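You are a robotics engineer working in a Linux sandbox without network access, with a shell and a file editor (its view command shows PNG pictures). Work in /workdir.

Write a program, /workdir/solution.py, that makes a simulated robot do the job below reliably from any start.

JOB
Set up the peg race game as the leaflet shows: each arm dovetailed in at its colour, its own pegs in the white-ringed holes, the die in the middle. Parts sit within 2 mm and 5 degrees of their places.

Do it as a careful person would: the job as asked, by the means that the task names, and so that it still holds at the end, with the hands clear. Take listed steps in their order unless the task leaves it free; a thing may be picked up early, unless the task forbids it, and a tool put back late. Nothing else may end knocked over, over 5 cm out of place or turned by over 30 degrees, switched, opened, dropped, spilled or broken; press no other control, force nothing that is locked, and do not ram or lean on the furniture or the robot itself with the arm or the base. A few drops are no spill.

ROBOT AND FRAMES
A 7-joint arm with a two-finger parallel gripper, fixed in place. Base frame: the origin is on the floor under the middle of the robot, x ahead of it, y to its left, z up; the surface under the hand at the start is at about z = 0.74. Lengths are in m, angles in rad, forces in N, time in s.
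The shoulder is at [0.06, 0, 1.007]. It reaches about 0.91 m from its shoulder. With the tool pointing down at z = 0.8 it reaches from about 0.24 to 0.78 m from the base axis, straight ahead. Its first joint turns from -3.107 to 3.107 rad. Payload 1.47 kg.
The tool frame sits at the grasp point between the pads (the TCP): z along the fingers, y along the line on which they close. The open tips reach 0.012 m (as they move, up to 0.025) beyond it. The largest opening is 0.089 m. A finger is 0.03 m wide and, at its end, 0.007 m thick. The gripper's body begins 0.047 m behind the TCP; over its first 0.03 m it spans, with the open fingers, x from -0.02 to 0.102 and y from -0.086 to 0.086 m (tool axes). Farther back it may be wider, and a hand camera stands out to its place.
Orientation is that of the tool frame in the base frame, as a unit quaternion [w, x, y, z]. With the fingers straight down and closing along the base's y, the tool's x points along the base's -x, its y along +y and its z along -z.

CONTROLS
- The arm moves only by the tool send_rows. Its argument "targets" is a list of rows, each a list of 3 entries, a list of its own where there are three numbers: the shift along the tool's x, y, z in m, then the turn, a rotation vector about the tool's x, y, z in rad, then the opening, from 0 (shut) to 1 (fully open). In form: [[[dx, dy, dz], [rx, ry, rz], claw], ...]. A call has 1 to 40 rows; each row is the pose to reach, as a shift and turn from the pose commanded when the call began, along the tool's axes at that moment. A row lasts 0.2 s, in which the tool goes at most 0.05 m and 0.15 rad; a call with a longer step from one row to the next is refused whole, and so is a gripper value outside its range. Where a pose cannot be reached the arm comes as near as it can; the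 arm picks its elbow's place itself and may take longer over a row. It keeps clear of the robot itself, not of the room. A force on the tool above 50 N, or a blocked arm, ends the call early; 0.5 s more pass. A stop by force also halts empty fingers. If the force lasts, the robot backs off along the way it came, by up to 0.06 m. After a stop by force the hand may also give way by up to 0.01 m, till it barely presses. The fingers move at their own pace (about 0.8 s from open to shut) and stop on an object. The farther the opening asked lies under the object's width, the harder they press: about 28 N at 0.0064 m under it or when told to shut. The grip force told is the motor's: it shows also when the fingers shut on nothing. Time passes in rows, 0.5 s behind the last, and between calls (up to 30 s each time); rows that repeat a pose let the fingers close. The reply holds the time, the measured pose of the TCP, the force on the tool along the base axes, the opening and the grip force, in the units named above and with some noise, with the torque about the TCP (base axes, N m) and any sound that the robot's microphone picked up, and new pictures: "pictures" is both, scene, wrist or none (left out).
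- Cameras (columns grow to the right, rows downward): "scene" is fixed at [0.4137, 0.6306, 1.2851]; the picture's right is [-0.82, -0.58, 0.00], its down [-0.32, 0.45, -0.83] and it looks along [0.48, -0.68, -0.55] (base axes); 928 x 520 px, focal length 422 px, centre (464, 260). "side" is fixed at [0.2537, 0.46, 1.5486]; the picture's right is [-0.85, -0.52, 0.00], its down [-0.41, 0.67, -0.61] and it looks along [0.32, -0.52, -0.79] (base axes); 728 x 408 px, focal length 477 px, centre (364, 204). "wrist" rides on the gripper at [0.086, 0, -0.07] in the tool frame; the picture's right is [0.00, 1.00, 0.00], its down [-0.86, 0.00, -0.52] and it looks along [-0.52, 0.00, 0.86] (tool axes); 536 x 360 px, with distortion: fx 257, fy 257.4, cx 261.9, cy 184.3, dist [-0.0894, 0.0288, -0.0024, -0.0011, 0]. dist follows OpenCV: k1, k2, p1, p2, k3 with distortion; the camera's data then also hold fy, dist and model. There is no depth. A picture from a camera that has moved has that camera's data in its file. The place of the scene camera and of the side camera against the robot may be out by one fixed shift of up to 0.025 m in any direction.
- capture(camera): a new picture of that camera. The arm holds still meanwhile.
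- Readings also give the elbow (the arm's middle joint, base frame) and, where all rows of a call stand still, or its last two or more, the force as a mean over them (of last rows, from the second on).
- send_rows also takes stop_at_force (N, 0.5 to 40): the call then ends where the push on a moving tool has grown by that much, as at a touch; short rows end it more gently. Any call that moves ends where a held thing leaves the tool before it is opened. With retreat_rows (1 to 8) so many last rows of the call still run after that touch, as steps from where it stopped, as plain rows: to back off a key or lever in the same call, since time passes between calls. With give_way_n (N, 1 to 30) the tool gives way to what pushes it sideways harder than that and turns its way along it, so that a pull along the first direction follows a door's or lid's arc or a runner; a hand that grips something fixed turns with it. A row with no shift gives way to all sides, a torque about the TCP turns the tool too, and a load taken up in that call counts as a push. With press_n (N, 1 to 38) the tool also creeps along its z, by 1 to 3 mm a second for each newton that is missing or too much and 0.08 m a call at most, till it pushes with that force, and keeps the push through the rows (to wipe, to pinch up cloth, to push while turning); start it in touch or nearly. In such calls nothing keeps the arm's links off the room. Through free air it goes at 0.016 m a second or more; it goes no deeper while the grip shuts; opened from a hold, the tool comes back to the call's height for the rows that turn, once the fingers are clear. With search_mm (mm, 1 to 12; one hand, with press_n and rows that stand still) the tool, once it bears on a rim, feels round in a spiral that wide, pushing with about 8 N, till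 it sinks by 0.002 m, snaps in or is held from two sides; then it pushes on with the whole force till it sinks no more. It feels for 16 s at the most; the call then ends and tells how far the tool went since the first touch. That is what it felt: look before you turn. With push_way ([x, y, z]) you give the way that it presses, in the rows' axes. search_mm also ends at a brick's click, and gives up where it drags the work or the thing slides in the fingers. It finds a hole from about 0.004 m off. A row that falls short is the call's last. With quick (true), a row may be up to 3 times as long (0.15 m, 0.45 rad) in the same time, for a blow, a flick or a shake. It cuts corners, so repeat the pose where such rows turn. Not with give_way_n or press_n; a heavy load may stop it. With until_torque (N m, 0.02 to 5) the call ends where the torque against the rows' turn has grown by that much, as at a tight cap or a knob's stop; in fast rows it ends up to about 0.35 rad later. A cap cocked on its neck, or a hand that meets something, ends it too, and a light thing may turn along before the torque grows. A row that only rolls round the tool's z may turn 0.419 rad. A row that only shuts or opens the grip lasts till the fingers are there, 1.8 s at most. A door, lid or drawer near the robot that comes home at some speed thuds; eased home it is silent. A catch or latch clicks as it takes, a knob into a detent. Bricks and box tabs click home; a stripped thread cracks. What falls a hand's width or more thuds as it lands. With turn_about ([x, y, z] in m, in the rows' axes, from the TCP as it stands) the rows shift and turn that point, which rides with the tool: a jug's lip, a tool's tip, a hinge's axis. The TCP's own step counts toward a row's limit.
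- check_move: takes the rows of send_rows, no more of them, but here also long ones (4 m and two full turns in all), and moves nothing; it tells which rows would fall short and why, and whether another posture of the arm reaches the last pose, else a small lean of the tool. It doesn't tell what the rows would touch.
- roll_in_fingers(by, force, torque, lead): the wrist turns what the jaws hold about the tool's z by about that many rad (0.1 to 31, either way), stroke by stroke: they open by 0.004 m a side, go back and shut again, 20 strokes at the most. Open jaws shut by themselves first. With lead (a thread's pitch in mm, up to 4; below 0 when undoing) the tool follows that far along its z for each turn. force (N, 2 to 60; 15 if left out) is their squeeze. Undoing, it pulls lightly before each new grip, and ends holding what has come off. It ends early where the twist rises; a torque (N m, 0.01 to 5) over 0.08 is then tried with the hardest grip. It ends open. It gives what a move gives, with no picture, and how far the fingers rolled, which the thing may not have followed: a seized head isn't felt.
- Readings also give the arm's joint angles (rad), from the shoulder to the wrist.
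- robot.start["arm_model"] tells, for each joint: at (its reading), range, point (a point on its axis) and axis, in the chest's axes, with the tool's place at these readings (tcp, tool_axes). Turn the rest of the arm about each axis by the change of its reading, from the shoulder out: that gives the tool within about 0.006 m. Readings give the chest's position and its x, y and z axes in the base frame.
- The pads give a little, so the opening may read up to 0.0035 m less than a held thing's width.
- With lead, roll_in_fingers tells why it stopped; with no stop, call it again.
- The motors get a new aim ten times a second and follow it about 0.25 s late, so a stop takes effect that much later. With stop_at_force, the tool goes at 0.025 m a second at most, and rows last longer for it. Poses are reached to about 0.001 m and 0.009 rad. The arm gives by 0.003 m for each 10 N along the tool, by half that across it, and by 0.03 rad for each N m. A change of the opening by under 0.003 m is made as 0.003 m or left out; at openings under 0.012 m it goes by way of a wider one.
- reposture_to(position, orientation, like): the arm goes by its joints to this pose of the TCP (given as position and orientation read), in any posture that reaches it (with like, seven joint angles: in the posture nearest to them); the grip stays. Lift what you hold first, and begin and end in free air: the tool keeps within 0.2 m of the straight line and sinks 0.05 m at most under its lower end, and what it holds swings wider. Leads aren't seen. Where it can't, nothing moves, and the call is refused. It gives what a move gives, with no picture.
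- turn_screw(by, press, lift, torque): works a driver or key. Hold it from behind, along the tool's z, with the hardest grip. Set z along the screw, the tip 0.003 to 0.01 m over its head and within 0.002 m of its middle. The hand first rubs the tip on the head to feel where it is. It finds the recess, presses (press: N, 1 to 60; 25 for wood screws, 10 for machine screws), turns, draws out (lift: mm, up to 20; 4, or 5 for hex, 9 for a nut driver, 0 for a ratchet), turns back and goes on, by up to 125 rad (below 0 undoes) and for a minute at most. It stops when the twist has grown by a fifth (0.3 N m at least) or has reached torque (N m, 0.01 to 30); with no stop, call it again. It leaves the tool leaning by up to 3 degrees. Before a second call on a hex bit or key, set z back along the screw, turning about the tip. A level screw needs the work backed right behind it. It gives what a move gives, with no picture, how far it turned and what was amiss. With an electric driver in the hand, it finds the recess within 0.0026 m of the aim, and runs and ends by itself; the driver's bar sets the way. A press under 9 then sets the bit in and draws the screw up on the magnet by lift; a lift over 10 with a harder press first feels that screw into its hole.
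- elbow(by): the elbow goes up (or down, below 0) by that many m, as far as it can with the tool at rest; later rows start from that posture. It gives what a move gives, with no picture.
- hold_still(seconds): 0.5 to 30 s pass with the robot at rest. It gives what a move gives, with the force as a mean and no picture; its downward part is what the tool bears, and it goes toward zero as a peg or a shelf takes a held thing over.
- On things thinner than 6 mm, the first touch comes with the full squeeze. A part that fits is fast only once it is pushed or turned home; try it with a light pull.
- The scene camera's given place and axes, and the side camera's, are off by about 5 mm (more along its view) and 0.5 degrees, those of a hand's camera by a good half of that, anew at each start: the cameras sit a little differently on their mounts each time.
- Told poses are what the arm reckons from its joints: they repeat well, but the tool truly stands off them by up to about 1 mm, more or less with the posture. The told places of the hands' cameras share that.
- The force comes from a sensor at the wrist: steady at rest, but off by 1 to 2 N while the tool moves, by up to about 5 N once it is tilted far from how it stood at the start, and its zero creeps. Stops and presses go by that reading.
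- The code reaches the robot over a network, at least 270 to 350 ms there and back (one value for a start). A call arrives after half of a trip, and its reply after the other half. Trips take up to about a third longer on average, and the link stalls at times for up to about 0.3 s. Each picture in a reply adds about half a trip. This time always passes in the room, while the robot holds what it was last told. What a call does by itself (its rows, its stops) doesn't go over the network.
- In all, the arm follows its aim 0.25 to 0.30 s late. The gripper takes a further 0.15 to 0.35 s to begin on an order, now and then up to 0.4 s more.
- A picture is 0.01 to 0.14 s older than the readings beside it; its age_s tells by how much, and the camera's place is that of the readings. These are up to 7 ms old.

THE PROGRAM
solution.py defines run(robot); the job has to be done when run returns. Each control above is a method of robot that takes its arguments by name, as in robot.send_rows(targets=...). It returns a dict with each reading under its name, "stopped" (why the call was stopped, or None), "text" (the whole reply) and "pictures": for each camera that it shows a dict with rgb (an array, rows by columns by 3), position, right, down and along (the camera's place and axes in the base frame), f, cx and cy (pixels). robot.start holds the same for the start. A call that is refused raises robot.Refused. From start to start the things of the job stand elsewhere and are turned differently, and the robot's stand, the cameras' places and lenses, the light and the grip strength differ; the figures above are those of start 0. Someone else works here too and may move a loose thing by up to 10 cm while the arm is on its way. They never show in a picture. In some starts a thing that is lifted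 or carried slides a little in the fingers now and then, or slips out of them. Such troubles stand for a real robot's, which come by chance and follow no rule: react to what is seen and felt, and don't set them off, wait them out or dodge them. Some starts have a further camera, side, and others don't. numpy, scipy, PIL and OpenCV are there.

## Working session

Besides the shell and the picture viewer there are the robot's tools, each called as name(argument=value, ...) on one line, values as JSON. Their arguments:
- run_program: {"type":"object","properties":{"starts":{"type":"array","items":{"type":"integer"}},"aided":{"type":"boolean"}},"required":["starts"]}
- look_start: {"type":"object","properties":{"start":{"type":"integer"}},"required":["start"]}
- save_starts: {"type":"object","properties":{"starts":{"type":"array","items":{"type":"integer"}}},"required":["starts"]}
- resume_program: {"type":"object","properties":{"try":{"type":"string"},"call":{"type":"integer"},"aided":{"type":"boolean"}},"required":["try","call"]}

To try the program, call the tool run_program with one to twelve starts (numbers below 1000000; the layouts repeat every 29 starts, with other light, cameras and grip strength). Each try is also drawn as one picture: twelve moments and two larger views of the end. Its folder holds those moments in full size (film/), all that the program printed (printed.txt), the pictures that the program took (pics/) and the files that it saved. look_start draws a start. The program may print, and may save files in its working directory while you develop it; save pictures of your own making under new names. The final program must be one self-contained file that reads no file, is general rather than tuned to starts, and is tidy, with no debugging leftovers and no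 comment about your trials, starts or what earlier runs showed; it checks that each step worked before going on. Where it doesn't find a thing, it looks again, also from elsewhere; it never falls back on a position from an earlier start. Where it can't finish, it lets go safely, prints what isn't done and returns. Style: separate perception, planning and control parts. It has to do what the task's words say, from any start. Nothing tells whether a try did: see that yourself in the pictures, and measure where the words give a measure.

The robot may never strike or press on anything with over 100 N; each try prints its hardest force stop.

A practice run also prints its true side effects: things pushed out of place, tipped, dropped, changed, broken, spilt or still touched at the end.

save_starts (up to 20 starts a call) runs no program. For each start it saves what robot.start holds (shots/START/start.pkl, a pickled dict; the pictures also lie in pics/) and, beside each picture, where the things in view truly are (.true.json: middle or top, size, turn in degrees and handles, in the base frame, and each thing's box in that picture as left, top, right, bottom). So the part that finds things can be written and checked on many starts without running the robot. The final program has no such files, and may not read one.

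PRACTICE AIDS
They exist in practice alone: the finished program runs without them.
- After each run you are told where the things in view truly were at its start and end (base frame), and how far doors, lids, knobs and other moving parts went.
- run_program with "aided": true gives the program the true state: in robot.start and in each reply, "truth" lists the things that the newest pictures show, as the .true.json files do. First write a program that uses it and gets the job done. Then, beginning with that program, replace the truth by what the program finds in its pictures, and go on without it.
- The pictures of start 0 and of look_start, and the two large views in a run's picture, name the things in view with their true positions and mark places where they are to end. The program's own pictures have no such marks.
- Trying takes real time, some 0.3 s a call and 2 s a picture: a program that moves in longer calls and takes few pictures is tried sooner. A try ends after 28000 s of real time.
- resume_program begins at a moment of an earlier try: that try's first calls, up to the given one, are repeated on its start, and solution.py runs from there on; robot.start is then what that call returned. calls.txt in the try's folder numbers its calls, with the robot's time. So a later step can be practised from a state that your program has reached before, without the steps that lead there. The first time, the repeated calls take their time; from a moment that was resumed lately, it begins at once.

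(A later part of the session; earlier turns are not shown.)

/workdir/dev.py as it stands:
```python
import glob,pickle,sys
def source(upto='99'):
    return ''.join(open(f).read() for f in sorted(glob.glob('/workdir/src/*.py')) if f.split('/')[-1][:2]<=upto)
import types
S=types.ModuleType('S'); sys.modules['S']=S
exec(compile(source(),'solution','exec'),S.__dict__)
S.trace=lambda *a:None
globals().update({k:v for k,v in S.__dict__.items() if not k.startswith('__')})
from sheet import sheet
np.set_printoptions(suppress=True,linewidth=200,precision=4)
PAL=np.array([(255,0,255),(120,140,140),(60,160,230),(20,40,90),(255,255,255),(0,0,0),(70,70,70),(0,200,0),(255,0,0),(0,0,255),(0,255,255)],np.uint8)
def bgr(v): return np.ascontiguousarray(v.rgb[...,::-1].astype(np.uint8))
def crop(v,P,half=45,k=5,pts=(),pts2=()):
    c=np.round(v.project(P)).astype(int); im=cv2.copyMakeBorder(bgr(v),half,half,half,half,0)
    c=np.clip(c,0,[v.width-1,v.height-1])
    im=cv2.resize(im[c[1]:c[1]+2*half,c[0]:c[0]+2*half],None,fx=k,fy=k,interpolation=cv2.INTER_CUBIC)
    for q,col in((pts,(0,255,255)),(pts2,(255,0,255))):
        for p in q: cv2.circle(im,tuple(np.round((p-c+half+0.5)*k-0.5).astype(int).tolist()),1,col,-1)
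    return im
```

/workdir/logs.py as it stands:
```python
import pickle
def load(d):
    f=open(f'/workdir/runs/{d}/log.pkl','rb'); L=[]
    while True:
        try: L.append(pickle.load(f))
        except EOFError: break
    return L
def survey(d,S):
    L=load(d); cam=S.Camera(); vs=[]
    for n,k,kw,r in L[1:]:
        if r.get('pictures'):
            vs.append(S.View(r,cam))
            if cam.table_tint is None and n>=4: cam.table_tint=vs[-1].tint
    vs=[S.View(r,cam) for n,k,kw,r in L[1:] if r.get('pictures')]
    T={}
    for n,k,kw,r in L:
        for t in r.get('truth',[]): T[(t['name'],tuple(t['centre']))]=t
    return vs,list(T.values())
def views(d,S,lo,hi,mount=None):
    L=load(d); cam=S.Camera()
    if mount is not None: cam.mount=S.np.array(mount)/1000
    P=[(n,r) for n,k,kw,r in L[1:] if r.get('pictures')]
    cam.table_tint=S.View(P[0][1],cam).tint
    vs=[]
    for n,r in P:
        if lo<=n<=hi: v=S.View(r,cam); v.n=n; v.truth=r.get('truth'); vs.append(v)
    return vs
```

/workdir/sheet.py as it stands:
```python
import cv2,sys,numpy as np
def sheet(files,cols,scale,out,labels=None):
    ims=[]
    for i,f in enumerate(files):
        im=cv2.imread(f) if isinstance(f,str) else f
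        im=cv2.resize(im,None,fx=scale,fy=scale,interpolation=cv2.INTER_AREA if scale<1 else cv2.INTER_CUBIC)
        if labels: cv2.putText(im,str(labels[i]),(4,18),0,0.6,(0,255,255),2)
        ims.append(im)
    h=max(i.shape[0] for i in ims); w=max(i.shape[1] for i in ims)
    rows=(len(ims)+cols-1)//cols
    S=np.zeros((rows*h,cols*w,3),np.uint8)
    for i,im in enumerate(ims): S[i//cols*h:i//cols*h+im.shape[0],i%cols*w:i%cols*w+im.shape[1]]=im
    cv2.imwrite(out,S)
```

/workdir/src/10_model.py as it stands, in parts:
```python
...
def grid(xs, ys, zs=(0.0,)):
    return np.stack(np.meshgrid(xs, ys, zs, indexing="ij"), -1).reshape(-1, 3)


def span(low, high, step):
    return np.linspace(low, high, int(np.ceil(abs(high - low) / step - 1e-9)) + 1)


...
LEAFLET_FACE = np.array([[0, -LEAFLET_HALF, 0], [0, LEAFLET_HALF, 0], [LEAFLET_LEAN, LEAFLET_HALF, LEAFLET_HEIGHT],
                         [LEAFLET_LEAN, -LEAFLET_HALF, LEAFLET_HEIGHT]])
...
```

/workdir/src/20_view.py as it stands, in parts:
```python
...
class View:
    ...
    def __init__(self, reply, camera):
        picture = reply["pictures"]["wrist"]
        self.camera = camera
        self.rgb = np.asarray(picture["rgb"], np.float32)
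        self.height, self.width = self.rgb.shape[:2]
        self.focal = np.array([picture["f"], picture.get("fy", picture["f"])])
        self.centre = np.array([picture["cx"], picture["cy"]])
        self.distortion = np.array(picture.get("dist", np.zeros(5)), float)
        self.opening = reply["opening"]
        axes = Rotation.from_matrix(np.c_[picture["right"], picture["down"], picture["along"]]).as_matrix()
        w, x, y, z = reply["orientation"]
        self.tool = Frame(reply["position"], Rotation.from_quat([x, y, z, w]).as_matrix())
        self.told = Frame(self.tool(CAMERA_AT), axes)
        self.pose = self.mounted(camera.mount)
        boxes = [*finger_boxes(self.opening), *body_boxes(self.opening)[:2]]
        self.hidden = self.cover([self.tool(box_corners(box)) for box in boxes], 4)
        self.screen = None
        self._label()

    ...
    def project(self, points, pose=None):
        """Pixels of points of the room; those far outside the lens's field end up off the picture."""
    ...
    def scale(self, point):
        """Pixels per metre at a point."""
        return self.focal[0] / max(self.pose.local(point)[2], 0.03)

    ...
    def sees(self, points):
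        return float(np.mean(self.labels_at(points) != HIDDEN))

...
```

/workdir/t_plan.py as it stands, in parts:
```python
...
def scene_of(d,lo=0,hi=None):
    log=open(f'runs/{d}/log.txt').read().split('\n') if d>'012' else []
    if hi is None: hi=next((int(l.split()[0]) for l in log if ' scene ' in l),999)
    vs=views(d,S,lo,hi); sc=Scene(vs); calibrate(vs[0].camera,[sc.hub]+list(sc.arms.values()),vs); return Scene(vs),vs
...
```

run_program(starts=[70,90,91,92,93,94,95,96,97,98,99,100], aided=true)

```text
start 70: the program ran to its end; ended at 724 s after 385 calls; force stops 0; side effects: none; picture: runs/021_start70/film.png
truly, at the start (base frame, m): game hub middle [0.629, -0.087, 0.749], turned 144.0 degrees; game arm middle [0.44, 0.097, 0.749], turned -28.0 degrees; game arm middle [0.506, -0.386, 0.749], turned -109.0 degrees; game arm middle [0.53, -0.207, 0.749], turned -76.0 degrees; game arm middle [0.548, 0.227, 0.749], turned 2.0 degrees; game peg middle [0.747, 0.25, 0.759], turned 127.0 degrees; game peg middle [0.6, 0.314, 0.759], turned 158.0 degrees; game peg middle [0.711, 0.06, 0.759], turned 156.0 degrees; game peg middle [0.731, -0.013, 0.759], turned 176.0 degrees; game peg middle [0.722, -0.244, 0.747], turned -103.0 degrees; game peg middle [0.664, -0.192, 0.759], turned 96.0 degrees; game peg middle [0.729, -0.386, 0.759], turned -173.0 degrees; game peg middle [0.716, -0.295, 0.759], turned -20.0 degrees; game die middle [0.645, -0.522, 0.749], turned 40.0 degrees; peg block middle [0.645, 0.21, 0.749], turned -90.0 degrees; rusty bearing middle [0.485, 0.55, 0.747], turned -90.0 degrees
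truly, at the end (base frame, m): game hub middle [0.344, 0.321, 0.749], turned -130.0 degrees; game arm middle [0.282, 0.373, 0.749], turned 50.0 degrees; game arm middle [0.292, 0.258, 0.749], turned 141.0 degrees; game arm middle [0.407, 0.268, 0.749], turned -130.0 degrees; game arm middle [0.396, 0.383, 0.749], turned -40.0 degrees; game peg middle [0.448, 0.255, 0.764], turned 87.0 degrees; game peg middle [0.261, 0.411, 0.764], turned -175.0 degrees; game peg middle [0.279, 0.216, 0.764], turned 139.0 degrees; game peg middle [0.434, 0.403, 0.764], turned 133.0 degrees; game peg middle [0.24, 0.386, 0.764], turned -160.0 degrees; game peg middle [0.409, 0.424, 0.764], turned 146.0 degrees; game peg middle [0.427, 0.23, 0.764], turned -79.0 degrees; game peg middle [0.254, 0.238, 0.764], turned 121.0 degrees; game die middle [0.344, 0.321, 0.759], turned 50.0 degrees; peg block middle [0.645, 0.21, 0.749], turned -90.0 degrees; rusty bearing middle [0.485, 0.55, 0.747], turned -90.0 degrees
The game is set up.

start 90: the program ran to its end; ended at 697 s after 380 calls; force stops 0; side effects: none; picture: runs/021_start90/film.png
truly, at the start (base frame, m): game hub middle [0.441, -0.341, 0.749], turned -96.0 degrees; game arm middle [0.501, -0.193, 0.749], turned -171.0 degrees; game arm middle [0.16, -0.461, 0.749], turned -11.0 degrees; game arm middle [0.244, -0.367, 0.749], turned -151.0 degrees; game arm middle [0.631, -0.059, 0.749], turned -101.0 degrees; game peg middle [0.876, -0.233, 0.759], turned 24.0 degrees; game peg middle [0.824, -0.231, 0.759], turned -80.0 degrees; game peg middle [0.633, -0.284, 0.759], turned 93.0 degrees; game peg middle [0.674, -0.25, 0.759], turned -45.0 degrees; game peg middle [0.363, -0.449, 0.759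], turned -90.0 degrees; game peg middle [0.291, -0.577, 0.759], turned 120.0 degrees; game peg middle [0.432, -0.632, 0.759], turned -175.0 degrees; game peg middle [0.325, -0.635, 0.759], turned -34.0 degrees; game die middle [0.265, -0.62, 0.749], turned 12.0 degrees
truly, at the end (base frame, m): game hub middle [0.361, -0.284, 0.749], turned -101.0 degrees; game arm middle [0.28, -0.269, 0.749], turned 80.0 degrees; game arm middle [0.346, -0.364, 0.749], turned 170.0 degrees; game arm middle [0.441, -0.298, 0.749], turned -100.0 degrees; game arm middle [0.376, -0.204, 0.749], turned -11.0 degrees; game peg middle [0.478, -0.322, 0.764], turned -76.0 degrees; game peg middle [0.244, -0.245, 0.764], turned -134.0 degrees; game peg middle [0.323, -0.4, 0.764], turned 60.0 degrees; game peg middle [0.399, -0.167, 0.764], turned -56.0 degrees; game peg middle [0.238, -0.277, 0.764], turned -100.0 degrees; game peg middle [0.367, -0.161, 0.764], turned 155.0 degrees; game peg middle [0.483, -0.289, 0.764], turned -118.0 degrees; game peg middle [0.355, -0.406, 0.764], turned -47.0 degrees; game die middle [0.361, -0.284, 0.759], turned 79.0 degrees; peg block middle [0.4, -0.583, 0.749], turned -135.0 degrees
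Looking again: the hub is not where it was.
Looking again: the blue arm slipped out of the fingers.
The game is set up.

start 91: the program ran to its end; ended at 590 s after 340 calls; force stops 0; side effects: none; picture: runs/021_start91/film.png
truly, at the start (base frame, m): game hub middle [0.597, -0.062, 0.749], turned 41.0 degrees; game arm middle [0.478, 0.096, 0.749], turned 35.0 degrees; game arm middle [0.375, -0.369, 0.749], turned -157.0 degrees; game arm middle [0.496, -0.201, 0.749], turned 61.0 degrees; game arm middle [0.46, 0.249, 0.749], turned 24.0 degrees; game peg middle [0.597, 0.227, 0.759], turned -95.0 degrees; game peg middle [0.694, 0.102, 0.759], turned -169.0 degrees; game peg middle [0.593, 0.098, 0.759], turned -18.0 degrees; game peg middle [0.699, 0.018, 0.759], turned 173.0 degrees; game peg middle [0.488, -0.283, 0.759], turned -21.0 degrees; game peg middle [0.612, -0.198, 0.759], turned -147.0 degrees; game peg middle [0.562, -0.312, 0.759], turned 179.0 degrees; game peg middle [0.772, -0.42, 0.759], turned 174.0 degrees; game die middle [0.635, -0.47, 0.749], turned 151.0 degrees; peg block middle [0.645, -0.33, 0.749], turned -90.0 degrees
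truly, at the end (base frame, m): game hub middle [0.479, -0.055, 0.749], turned 40.0 degrees; game arm middle [0.531, -0.118, 0.749], turned -140.0 degrees; game arm middle [0.542, -0.002, 0.749], turned -50.0 degrees; game arm middle [0.426, 0.008, 0.749], turned 40.0 degrees; game arm middle [0.416, -0.107, 0.749], turned 130.0 degrees; game peg middle [0.388, 0.029, 0.764], turned -100.0 degrees; game peg middle [0.543, -0.159, 0.764], turned -174.0 degrees; game peg middle [0.562, 0.036, 0.764], turned -23.0 degrees; game peg middle [0.374, -0.12, 0.764], turned -36.0 degrees; game peg middle [0.569, -0.138, 0.764], turned -4.0 degrees; game peg middle [0.396, -0.145, 0.764], turned -152.0 degrees; game peg middle [0.413, 0.049, 0.764], turned -119.0 degrees; game peg middle [0.583, 0.01, 0.764], turned 147.0 degrees; game die middle [0.48, -0.055, 0.759], turned -140.0 degrees; peg block middle [0.645, -0.33, 0.749], turned -90.0 degrees
The game is set up.

start 92: the program ran to its end; ended at 647 s after 359 calls; force stops 0; side effects: none; picture: runs/021_start92/film.png
truly, at the start (base frame, m): game hub middle [0.44, -0.359, 0.749], turned -65.0 degrees; game arm middle [0.565, -0.07, 0.749], turned -124.0 degrees; game arm middle [0.229, -0.46, 0.749], turned -133.0 degrees; game arm middle [0.268, -0.369, 0.749], turned -162.0 degrees; game arm middle [0.68, -0.011, 0.749], turned 27.0 degrees; game peg middle [0.874, -0.176, 0.759], turned 71.0 degrees; game peg middle [0.613, -0.229, 0.759], turned 96.0 degrees; game peg middle [0.741, -0.3, 0.748], turned 52.0 degrees; game peg middle [0.633, -0.363, 0.759], turned 94.0 degrees; game peg middle [0.498, -0.449, 0.759], turned -94.0 degrees; game peg middle [0.431, -0.528,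 0.764], turned -136.0 degrees; game peg middle [0.423, -0.637, 0.759], turned 80.0 degrees; game peg middle [0.355, -0.66, 0.759], turned 71.0 degrees; game die middle [0.306, -0.59, 0.749], turned -140.0 degrees
truly, at the end (base frame, m): game hub middle [0.396, -0.208, 0.749], turned 10.0 degrees; game arm middle [0.41, -0.288, 0.749], turned -170.0 degrees; game arm middle [0.477, -0.193, 0.749], turned -80.0 degrees; game arm middle [0.382, -0.127, 0.749], turned 9.0 degrees; game arm middle [0.316, -0.222, 0.749], turned 100.0 degrees; game peg middle [0.359, -0.09, 0.764], turned 104.0 degrees; game peg middle [0.433, -0.324, 0.764], turned 83.0 degrees; game peg middle [0.513, -0.17, 0.764], turned -149.0 degrees; game peg middle [0.274, -0.213, 0.764], turned -8.0 degrees; game peg middle [0.401, -0.33, 0.764], turned -31.0 degrees; game peg middle [0.28, -0.245, 0.764], turned -126.0 degrees; game peg middle [0.392, -0.085, 0.764], turned 44.0 degrees; game peg middle [0.519, -0.202, 0.764], turned 149.0 degrees; game die middle [0.396, -0.208, 0.759], turned -80.0 degrees; peg block middle [0.418, -0.54, 0.749], turned -136.0 degrees
The game is set up.

start 93: the program ran to its end; ended at 664 s after 361 calls; force stops 0; side effects: none; picture: runs/021_start93/film.png
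truly, at the start (base frame, m): game hub middle [0.62, 0.011, 0.749], turned 90.0 degrees; game arm middle [0.48, 0.128, 0.749], turned 27.0 degrees; game arm middle [0.447, -0.303, 0.749], turned -105.0 degrees; game arm middle [0.544, -0.109, 0.749], turned -4.0 degrees; game arm middle [0.399, 0.293, 0.749], turned 50.0 degrees; game peg middle [0.753, 0.238, 0.759], turned 177.0 degrees; game peg middle [0.607, 0.27, 0.759], turned -177.0 degrees; game peg middle [0.642, 0.158, 0.759], turned -179.0 degrees; game peg middle [0.709, 0.287, 0.759], turned 149.0 degrees; game peg middle [0.671, -0.162, 0.759], turned -123.0 degrees; game peg middle [0.724, -0.216, 0.759], turned -128.0 degrees; game peg middle [0.626, -0.384, 0.759], turned 53.0 degrees; game peg middle [0.807, -0.344, 0.759], turned -168.0 degrees; game die middle [0.565, -0.36, 0.749], turned 45.0 degrees; peg block middle [0.645, -0.28, 0.749], turned -90.0 degrees
truly, at the end (base frame, m): game hub middle [0.363, -0.086, 0.749], turned 40.0 degrees; game arm middle [0.416, -0.148, 0.749], turned -140.0 degrees; game arm middle [0.426, -0.034, 0.749], turned -50.0 degrees; game arm middle [0.311, -0.023, 0.749], turned 39.0 degrees; game arm middle [0.301, -0.138, 0.749], turned 130.0 degrees; game peg middle [0.273, -0.003, 0.764], turned 14.0 degrees; game peg middle [0.453, -0.168, 0.764], turned -159.0 degrees; game peg middle [0.446, 0.004, 0.764], turned 109.0 degrees; game peg middle [0.259, -0.151, 0.764], turned 76.0 degrees; game peg middle [0.429, -0.189, 0.764], turned -83.0 degrees; game peg middle [0.28, -0.177, 0.764], turned 137.0 degrees; game peg middle [0.298, 0.019, 0.764], turned 48.0 degrees; game peg middle [0.467, -0.021, 0.764], turned 142.0 degrees; game die middle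 [0.363, -0.085, 0.759], turned 40.0 degrees; peg block middle [0.645, -0.28, 0.749], turned -90.0 degrees
Looking again: the blue arm is not where it was.
The game is set up.

start 94: the program ran to its end; ended at 624 s after 335 calls; force stops 0; side effects: none; picture: runs/021_start94/film.png
truly, at the start (base frame, m): game hub middle [0.604, 0.113, 0.749], turned -109.0 degrees; game arm middle [0.458, 0.214, 0.749], turned 176.0 degrees; game arm middle [0.483, -0.242, 0.749], turned -149.0 degrees; game arm middle [0.463, 0.01, 0.749], turned -27.0 degrees; game arm middle [0.521, 0.418, 0.749], turned -104.0 degrees; game peg middle [0.558, 0.357, 0.759], turned -3.0 degrees; game peg middle [0.58, 0.209, 0.759], turned -24.0 degrees; game peg middle [0.671, 0.22, 0.759], turned 109.0 degrees; game peg middle [0.569, 0.249, 0.759], turned -68.0 degrees; game peg middle [0.509, -0.079, 0.759], turned 75.0 degrees; game peg middle [0.676, -0.065, 0.759], turned -59.0 degrees; game peg middle [0.473, -0.129, 0.759], turned -32.0 degrees; game peg middle [0.764, -0.214, 0.759], turned -71.0 degrees; game die middle [0.601, -0.353, 0.749], turned 147.0 degrees; peg block middle [0.645, -0.23, 0.749], turned -90.0 degrees
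truly, at the end (base frame, m): game hub middle [0.341, -0.357, 0.749], turned -100.0 degrees; game arm middle [0.261, -0.343, 0.749], turned 80.0 degrees; game arm middle [0.327, -0.438, 0.749], turned 171.0 degrees; game arm middle [0.422, -0.371, 0.749], turned -99.0 degrees; game arm middle [0.355, -0.277, 0.749], turned -10.0 degrees; game peg middle [0.464, -0.361, 0.764], turned -125.0 degrees; game peg middle [0.219, -0.352, 0.764], turned -79.0 degrees; game peg middle [0.337, -0.479, 0.764], turned -35.0 degrees; game peg middle [0.378, -0.241, 0.764], turned -123.0 degrees; game peg middle [0.225, -0.32, 0.764], turned -2.0 degrees; game peg middle [0.345, -0.235, 0.764], turned -69.0 degrees; game peg middle [0.458, -0.393, 0.764], turned -64.0 degrees; game peg middle [0.305, -0.475, 0.764], turned -58.0 degrees; game die middle [0.341, -0.357, 0.759], turned 170.0 degrees
The game is set up.

start 95: the program ran to its end; ended at 673 s after 367 calls; force stops 0; side effects: none; picture: runs/021_start95/film.png
truly, at the start (base frame, m): game hub middle [0.582, 0.091, 0.749], turned 179.0 degrees; game arm middle [0.436, 0.197, 0.749], turned -98.0 degrees; game arm middle [0.421, -0.259, 0.749], turned -4.0 degrees; game arm middle [0.542, -0.068, 0.749], turned -5.0 degrees; game arm middle [0.422, 0.302, 0.749], turned -141.0 degrees; game peg middle [0.673, 0.359, 0.747], turned -17.0 degrees; game peg middle [0.562, 0.268, 0.759], turned 122.0 degrees; game peg middle [0.781, 0.285, 0.759], turned 170.0 degrees; game peg middle [0.72, 0.247, 0.759], turned 152.0 degrees; game peg middle [0.549, -0.281, 0.759], turned 116.0 degrees; game peg middle [0.637, -0.166, 0.759], turned -95.0 degrees; game peg middle [0.598, -0.374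, 0.759], turned 25.0 degrees; game peg middle [0.561, -0.328, 0.759], turned 75.0 degrees; game die middle [0.553, -0.485, 0.749], turned -35.0 degrees; peg block middle [0.645, -0.28, 0.749], turned -90.0 degrees; game leaflet middle [0.832, -0.027, 0.873], turned -94.0 degrees
truly, at the end (base frame, m): game hub middle [0.362, -0.031, 0.749], turned -140.0 degrees; game arm middle [0.309, 0.032, 0.749], turned 40.0 degrees; game arm middle [0.299, -0.083, 0.749], turned 130.0 degrees; game arm middle [0.414, -0.094, 0.749], turned -140.0 degrees; game arm middle [0.424, 0.022, 0.749], turned -50.0 degrees; game peg middle [0.451, -0.114, 0.764], turned -156.0 degrees; game peg middle [0.27, 0.052, 0.764], turned -63.0 degrees; game peg middle [0.258, -0.096, 0.764], turned -105.0 degrees; game peg middle [0.444, 0.06, 0.764], turned 79.0 degrees; game peg middle [0.296, 0.074, 0.764], turned 156.0 degrees; game peg middle [0.465, 0.034, 0.764], turned -78.0 degrees; game peg middle [0.426, -0.135, 0.764], turned 20.0 degrees; game peg middle [0.279, -0.121, 0.764], turned 47.0 degrees; game die middle [0.361, -0.03, 0.759], turned -50.0 degrees; peg block middle [0.645, -0.28, 0.749], turned -90.0 degrees
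The game is set up.

start 96: the program ran to its end; ended at 615 s after 324 calls; force stops 0; side effects: none; picture: runs/021_start96/film.png
truly, at the start (base frame, m): game hub middle [0.607, 0.006, 0.749], turned -58.0 degrees; game arm middle [0.434, 0.244, 0.749], turned -39.0 degrees; game arm middle [0.369, -0.205, 0.749], turned 173.0 degrees; game arm middle [0.356, -0.045, 0.749], turned 34.0 degrees; game arm middle [0.462, 0.365, 0.749], turned -70.0 degrees; game peg middle [0.73, 0.371, 0.759], turned -117.0 degrees; game peg middle [0.502, 0.493, 0.759], turned 149.0 degrees; game peg middle [0.604, 0.321, 0.759], turned 158.0 degrees; game peg middle [0.772, 0.349, 0.759], turned 161.0 degrees; game peg middle [0.546, -0.099, 0.759], turned -38.0 degrees; game peg middle [0.729, -0.027, 0.759], turned 90.0 degrees; game peg middle [0.528, -0.168, 0.759], turned -149.0 degrees; game peg middle [0.636, -0.279, 0.759], turned -84.0 degrees; game die middle [0.575, -0.219, 0.749], turned 9.0 degrees; peg block middle [0.645, 0.36, 0.749], turned -90.0 degrees
truly, at the end (base frame, m): game hub middle [0.502, 0.07, 0.749], turned -100.0 degrees; game arm middle [0.422, 0.084, 0.749], turned 81.0 degrees; game arm middle [0.488, -0.01, 0.749], turned 170.0 degrees; game arm middle [0.582, 0.057, 0.749], turned -100.0 degrees; game arm middle [0.516, 0.151, 0.749], turned -10.0 degrees; game peg middle [0.624, 0.066, 0.764], turned -82.0 degrees; game peg middle [0.38, 0.074, 0.764], turned -175.0 degrees; game peg middle [0.496, -0.053, 0.764], turned 125.0 degrees; game peg middle [0.506, 0.193, 0.764], turned 107.0 degrees; game peg middle [0.385, 0.107, 0.764], turned -2.0 degrees; game peg middle [0.538, 0.187, 0.764], turned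 13.0 degrees; game peg middle [0.619, 0.033, 0.764], turned -136.0 degrees; game peg middle [0.464, -0.047, 0.764], turned -139.0 degrees; game die middle [0.502, 0.07, 0.759], turned -10.0 degrees; peg block middle [0.645, -0.18, 0.749], turned -90.0 degrees
The game is set up.

start 97: the program ran to its end; ended at 814 s after 421 calls; force stops 0; side effects: none; picture: runs/021_start97/film.png
truly, at the start (base frame, m): game hub middle [0.528, 0.053, 0.749], turned 44.0 degrees; game arm middle [0.609, 0.211, 0.749], turned -34.0 degrees; game arm middle [0.436, -0.206, 0.749], turned -86.0 degrees; game arm middle [0.479, -0.098, 0.749], turned 10.0 degrees; game arm middle [0.427, 0.451, 0.749], turned -79.0 degrees; game peg middle [0.698, 0.304, 0.759], turned 176.0 degrees; game peg middle [0.702, 0.343, 0.759], turned -100.0 degrees; game peg middle [0.703, 0.259, 0.759], turned 88.0 degrees; game peg middle [0.568, 0.345, 0.759], turned -33.0 degrees; game peg middle [0.558, -0.087, 0.759], turned -44.0 degrees; game peg middle [0.606, -0.058, 0.759], turned -32.0 degrees; game peg middle [0.734, -0.222, 0.759], turned 14.0 degrees; game peg middle [0.709, -0.116, 0.759], turned 104.0 degrees; game die middle [0.528, -0.305, 0.749], turned 18.0 degrees; peg block middle [0.645, -0.18, 0.749], turned -90.0 degrees
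truly, at the end (base frame, m): game hub middle [0.429, 0.127, 0.749], turned 61.0 degrees; game arm middle [0.501, 0.088, 0.749], turned -119.0 degrees; game arm middle [0.468, 0.198, 0.749], turned -29.0 degrees; game arm middle [0.358, 0.167, 0.749], turned 61.0 degrees; game arm middle [0.389, 0.056, 0.749], turned 150.0 degrees; game peg middle [0.33, 0.2, 0.764], turned -100.0 degrees; game peg middle [0.544, 0.083, 0.764], turned -60.0 degrees; game peg middle [0.473, 0.24, 0.764], turned 11.0 degrees; game peg middle [0.355, 0.029, 0.764], turned -84.0 degrees; game peg middle [0.528, 0.054, 0.764], turned -32.0 degrees; game peg middle [0.383, 0.013, 0.764], turned -17.0 degrees; game peg middle [0.314, 0.172, 0.764], turned 120.0 degrees; game peg middle [0.502, 0.225, 0.764], turned -172.0 degrees; game die middle [0.43, 0.127, 0.759], turned 151.0 degrees; peg block middle [0.645, -0.18, 0.749], turned -90.0 degrees
Looking again: the red peg slipped out of the fingers.
Looking again: the red peg slipped out of the fingers.
The game is set up.

start 98: the program ran to its end; ended at 595 s after 331 calls; force stops 0; side effects: none; picture: runs/021_start98/film.png
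truly, at the start (base frame, m): game hub middle [0.538, 0.166, 0.749], turned -47.0 degrees; game arm middle [0.501, 0.366, 0.749], turned -94.0 degrees; game arm middle [0.364, -0.153, 0.749], turned -122.0 degrees; game arm middle [0.48, -0.015, 0.749], turned -26.0 degrees; game arm middle [0.433, 0.52, 0.749], turned 27.0 degrees; game peg middle [0.574, 0.541, 0.759], turned 21.0 degrees; game peg middle [0.756, 0.443, 0.759], turned -161.0 degrees; game peg middle [0.608, 0.284, 0.759], turned 120.0 degrees; game peg middle [0.676, 0.292, 0.759], turned 120.0 degrees; game peg middle [0.554, -0.022, 0.759], turned 108.0 degrees; game peg middle [0.642, -0.015, 0.759], turned -26.0 degrees; game peg middle [0.592, -0.086, 0.759], turned -154.0 degrees; game peg middle [0.568, -0.192, 0.759], turned 53.0 degrees; game die middle [0.652, -0.264, 0.749], turned -50.0 degrees; peg block middle [0.645, -0.13, 0.749], turned -90.0 degrees
truly, at the end (base frame, m): game hub middle [0.413, 0.164, 0.749], turned -19.0 degrees; game arm middle [0.386, 0.087, 0.749], turned 161.0 degrees; game arm middle [0.49, 0.138, 0.749], turned -109.0 degrees; game arm middle [0.439, 0.241, 0.749], turned -19.0 degrees; game arm middle [0.336, 0.191, 0.749], turned 71.0 degrees; game peg middle [0.468, 0.274, 0.764], turned -42.0 degrees; game peg middle [0.357, 0.055, 0.764], turned 112.0 degrees; game peg middle [0.532, 0.14, 0.764], turned 146.0 degrees; game peg middle [0.293, 0.189, 0.764], turned -169.0 degrees; game peg middle [0.389, 0.044, 0.764], turned 111.0 degrees; game peg middle [0.304, 0.22, 0.764], turned 22.0 degrees; game peg middle [0.436, 0.284, 0.764], turned -106.0 degrees; game peg middle [0.522, 0.109, 0.764], turned 79.0 degrees; game die middle [0.413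, 0.165, 0.759], turned -19.0 degrees; peg block middle [0.645, -0.13, 0.749], turned -90.0 degrees
The game is set up.

start 99: the program ran to its end; ended at 877 s after 451 calls; force stops 0; side effects: none; picture: runs/021_start99/film.png
truly, at the start (base frame, m): game hub middle [0.629, -0.087, 0.749], turned 144.0 degrees; game arm middle [0.44, 0.097, 0.749], turned -28.0 degrees; game arm middle [0.506, -0.386, 0.749], turned -109.0 degrees; game arm middle [0.53, -0.207, 0.749], turned -76.0 degrees; game arm middle [0.548, 0.227, 0.749], turned 2.0 degrees; game peg middle [0.747, 0.25, 0.759], turned 127.0 degrees; game peg middle [0.6, 0.314, 0.759], turned 158.0 degrees; game peg middle [0.711, 0.06, 0.759], turned 156.0 degrees; game peg middle [0.731, -0.013, 0.759], turned 176.0 degrees; game peg middle [0.722, -0.244, 0.747], turned -103.0 degrees; game peg middle [0.664, -0.192, 0.759], turned 96.0 degrees; game peg middle [0.729, -0.386, 0.759], turned -173.0 degrees; game peg middle [0.716, -0.295, 0.759], turned -20.0 degrees; game die middle [0.645, -0.522, 0.749], turned 40.0 degrees; peg block middle [0.67, -0.301, 0.749], turned -89.0 degrees
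truly, at the end (base frame, m): game hub middle [0.345, 0.323, 0.749], turned -130.0 degrees; game arm middle [0.283, 0.376, 0.749], turned 50.0 degrees; game arm middle [0.292, 0.26, 0.749], turned 140.0 degrees; game arm middle [0.407, 0.27, 0.749], turned -130.0 degrees; game arm middle [0.398, 0.385, 0.749], turned -40.0 degrees; game peg middle [0.448, 0.257, 0.764], turned 87.0 degrees; game peg middle [0.242, 0.389, 0.764], turned -152.0 degrees; game peg middle [0.278, 0.219, 0.764], turned 138.0 degrees; game peg middle [0.436, 0.405, 0.764], turned 131.0 degrees; game peg middle [0.263, 0.414, 0.764], turned -145.0 degrees; game peg middle [0.411, 0.426, 0.764], turned 145.0 degrees; game peg middle [0.427, 0.232, 0.764], turned -102.0 degrees; game peg middle [0.253, 0.24, 0.764], turned 120.0 degrees; game die middle [0.345, 0.323, 0.759], turned 50.0 degrees; peg block middle [0.645, 0.21, 0.749], turned -90.0 degrees
Looking again: the blue peg slipped out of the fingers.
The game is set up.

start 100: the program ran to its end; ended at 629 s after 336 calls; force stops 0; side effects: none; picture: runs/021_start100/film.png
truly, at the start (base frame, m): game hub middle [0.457, 0.231, 0.749], turned 147.0 degrees; game arm middle [0.596, 0.121, 0.749], turned -48.0 degrees; game arm middle [0.375, -0.211, 0.749], turned 169.0 degrees; game arm middle [0.384, -0.028, 0.749], turned 3.0 degrees; game arm middle [0.54, 0.365, 0.749], turned -97.0 degrees; game peg middle [0.636, 0.452, 0.759], turned -109.0 degrees; game peg middle [0.598, 0.456, 0.759], turned 109.0 degrees; game peg middle [0.693, 0.268, 0.759], turned 145.0 degrees; game peg middle [0.698, 0.21, 0.759], turned -87.0 degrees; game peg middle [0.722, -0.126, 0.759], turned -46.0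 degrees; game peg middle [0.63, -0.203, 0.764], turned -95.0 degrees; game peg middle [0.614, -0.108, 0.759], turned -83.0 degrees; game peg middle [0.791, -0.306, 0.759], turned -78.0 degrees; game die middle [0.465, -0.376, 0.749], turned -102.0 degrees; peg block middle [0.645, 0.31, 0.749], turned -90.0 degrees; rusty bearing middle [0.485, 0.65, 0.747], turned -90.0 degrees
truly, at the end (base frame, m): game hub middle [0.375, 0.22, 0.749], turned 170.0 degrees; game arm middle [0.388, 0.3, 0.749], turned -10.0 degrees; game arm middle [0.294, 0.235, 0.749], turned 80.0 degrees; game arm middle [0.36, 0.14, 0.749], turned 170.0 degrees; game arm middle [0.455, 0.206, 0.749], turned -100.0 degrees; game peg middle [0.337, 0.104, 0.764], turned 15.0 degrees; game peg middle [0.378, 0.342, 0.764], turned 77.0 degrees; game peg middle [0.258, 0.258, 0.764], turned -90.0 degrees; game peg middle [0.497, 0.215, 0.764], turned -30.0 degrees; game peg middle [0.411, 0.337, 0.764], turned 58.0 degrees; game peg middle [0.491, 0.182, 0.764], turned -59.0 degrees; game peg middle [0.369, 0.097, 0.764], turned -49.0 degrees; game peg middle [0.251, 0.225, 0.764], turned 47.0 degrees; game die middle [0.374, 0.22, 0.759], turned -10.0 degrees; peg block middle [0.645, 0.31, 0.749], turned -90.0 degrees
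The game is set up.
```

```bash
cd /workdir; grep -E "no move|SETBACK|GONE|untangle|tangled|missing|inspect|press|STOP|REFUSED|None|doubt|lead-in.*True|mount.*False" runs/021_start*/log.txt | grep -v " scene " | sed 's/runs.021_start//; s/.log.txt//' | cut -c1-130
```

```text
70:226 press blue peg 0.2964 [-1.0, -1.5, 6.5] False
70:293 no move red peg 0
70:310 tangled 0 [ 1.92  0.2  -1.81  2.62 -0.18  0.46  1.32]
90:27 GONE hub
90:30 locate hub None None
90:30 SETBACK the hub is not where it was
90:134 STOP stopped in row 11: the held thing left the tool; the commanded pose is now the measured one
90:134 SETBACK the blue arm slipped out of the fingers
90:258 press yellow peg 0.0964 [-0.9, -0.3, 0.9] True
90:325 press red peg 0.0964 [-0.7, -0.9, 0.5] True
90:326 tangled 0 [ 1.84  0.36 -2.73  2.79  0.23  0.69  0.  ]
91:114 press green arm 0.1964 [0.4, 0.3, 0.7] True
91:331 press die 0.1964 [-0.4, -0.3, 1.1] True
92:77 lead-in [ 0.33  0.03 15.26] True
92:165 press red peg -0.1036 [-1.7, 0.9, 7.2] False
92:269 no move yellow peg 0
92:269 tangled 0 [-0.22 -1.09 -1.32  3.16 -0.84  0.67 -0.9 ]
93:50 GONE blue arm
93:53 locate blue arm None None
93:53 SETBACK the blue arm is not where it was
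94:131 lead-in [ 0.43 -0.6  15.64] True
95:105 lead-in [ 0.2   0.11 16.03] True
95:277 no move green peg 0
97:91 press yellow arm 0.5964 [0.1, -0.1, 0.0] True
97:143 STOP stopped in row 7: the held thing left the tool; the commanded pose is now the measured one
97:143 SETBACK the red peg slipped out of the fingers
97:255 press yellow peg 0.6964 [0.3, -0.7, 0.8] True
97:344 STOP stopped in row 9: the held thing left the tool; the commanded pose is now the measured one
97:344 SETBACK the red peg slipped out of the fingers
97:412 press die 0.5964 [0.2, -0.2, -0.1] True
98:236 press yellow peg 0.9964 [-0.2, -0.1, 1.3] True
98:321 press die 0.7964 [-0.1, -0.1, 1.1] True
99:70 press red arm 0.3964 [0.1, 0.0, 0.3] True
99:212 STOP stopped in row 19: the held thing left the tool; the commanded pose is now the measured one
99:212 SETBACK the blue peg slipped out of the fingers
99:305 no move blue peg 0
99:305 no move red peg 0
99:360 no move red peg 0
```

View /workdir/runs/021_start94/film.png

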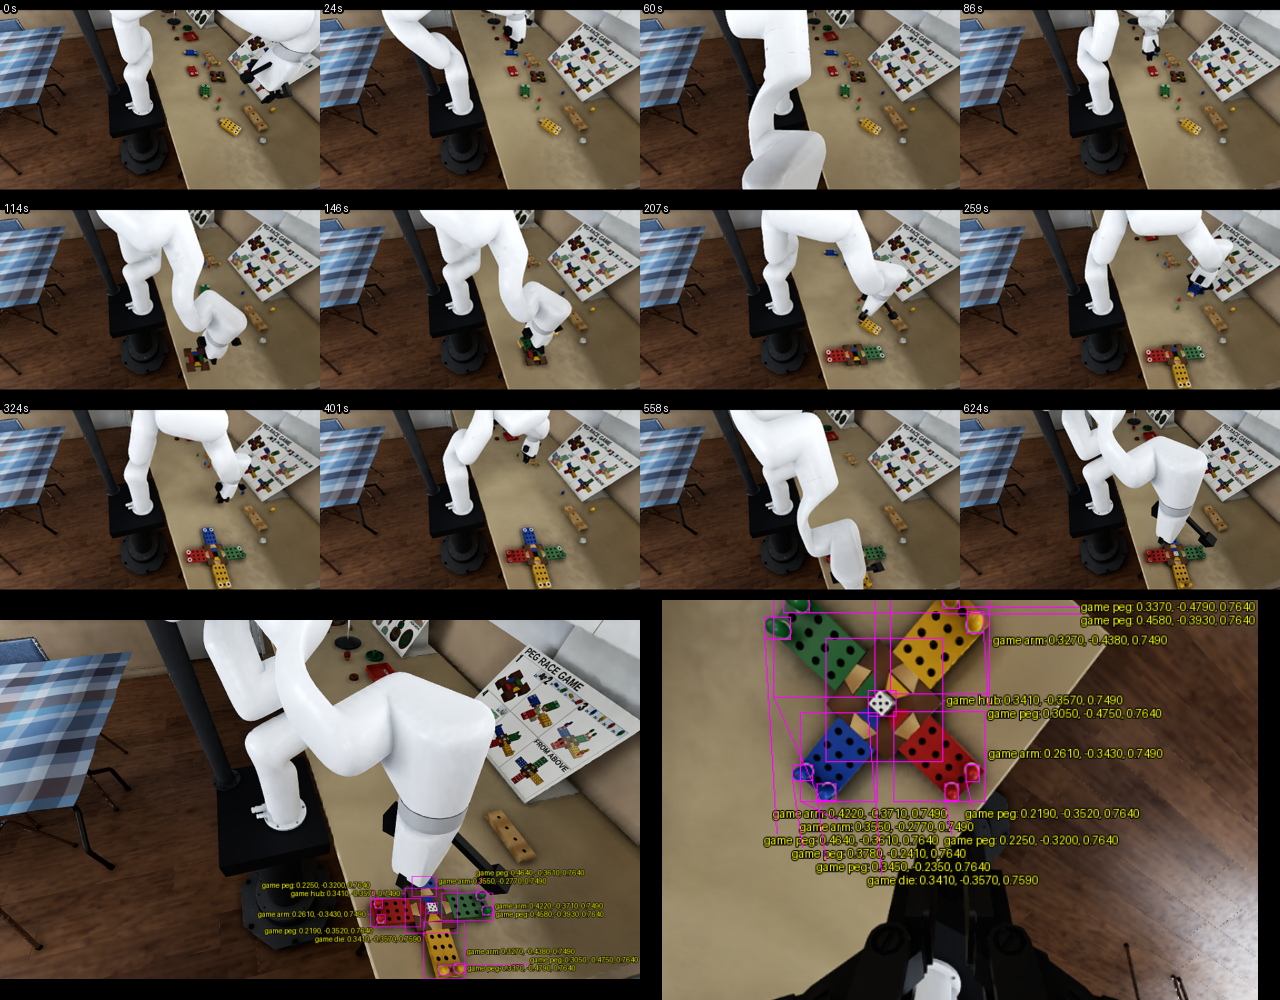

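```bash
cd /workdir && python3 - <<'E'
from dev import *
from logs import *
from t_plan import scene_of
sc,vs=scene_of('021_start95')
L=load('021_start95')[0][3]
C=sc.leaflet.pose(LEAFLET_FACE)
ims=[]
for cam,p in L['pictures'].items():
    if cam=='wrist': continue
    q=(C-np.array(p['position']))@np.c_[p['right'],p['down'],p['along']]
    px=q[:,:2]/q[:,2:]*p['f']+(p['cx'],p['cy'])
    H=cv2.getPerspectiveTransform(px.astype(np.float32),np.float32([[700,500],[0,500],[0,0],[700,0]]))
    ims.append(cv2.warpPerspective(np.asarray(p['rgb'])[...,::-1].astype(np.uint8),H,(700,500),flags=cv2.INTER_CUBIC))
v=max(vs,key=lambda v:v.sees(sc.leaflet.pose(grid((0,),span(-.2,.2,.05))+np.array([0.07,0,0.134]))+0.01*np.array([-1,0,1]))*v.scale(C.mean(0)))
H=cv2.getPerspectiveTransform(v.project(C).astype(np.float32),np.float32([[700,500],[0,500],[0,0],[700,0]]))
ims.append(cv2.warpPerspective(bgr(v),H,(700,500),flags=cv2.INTER_CUBIC))
cv2.imwrite('v/a.png',np.hstack(ims))
E
```

```text
(no output)
```

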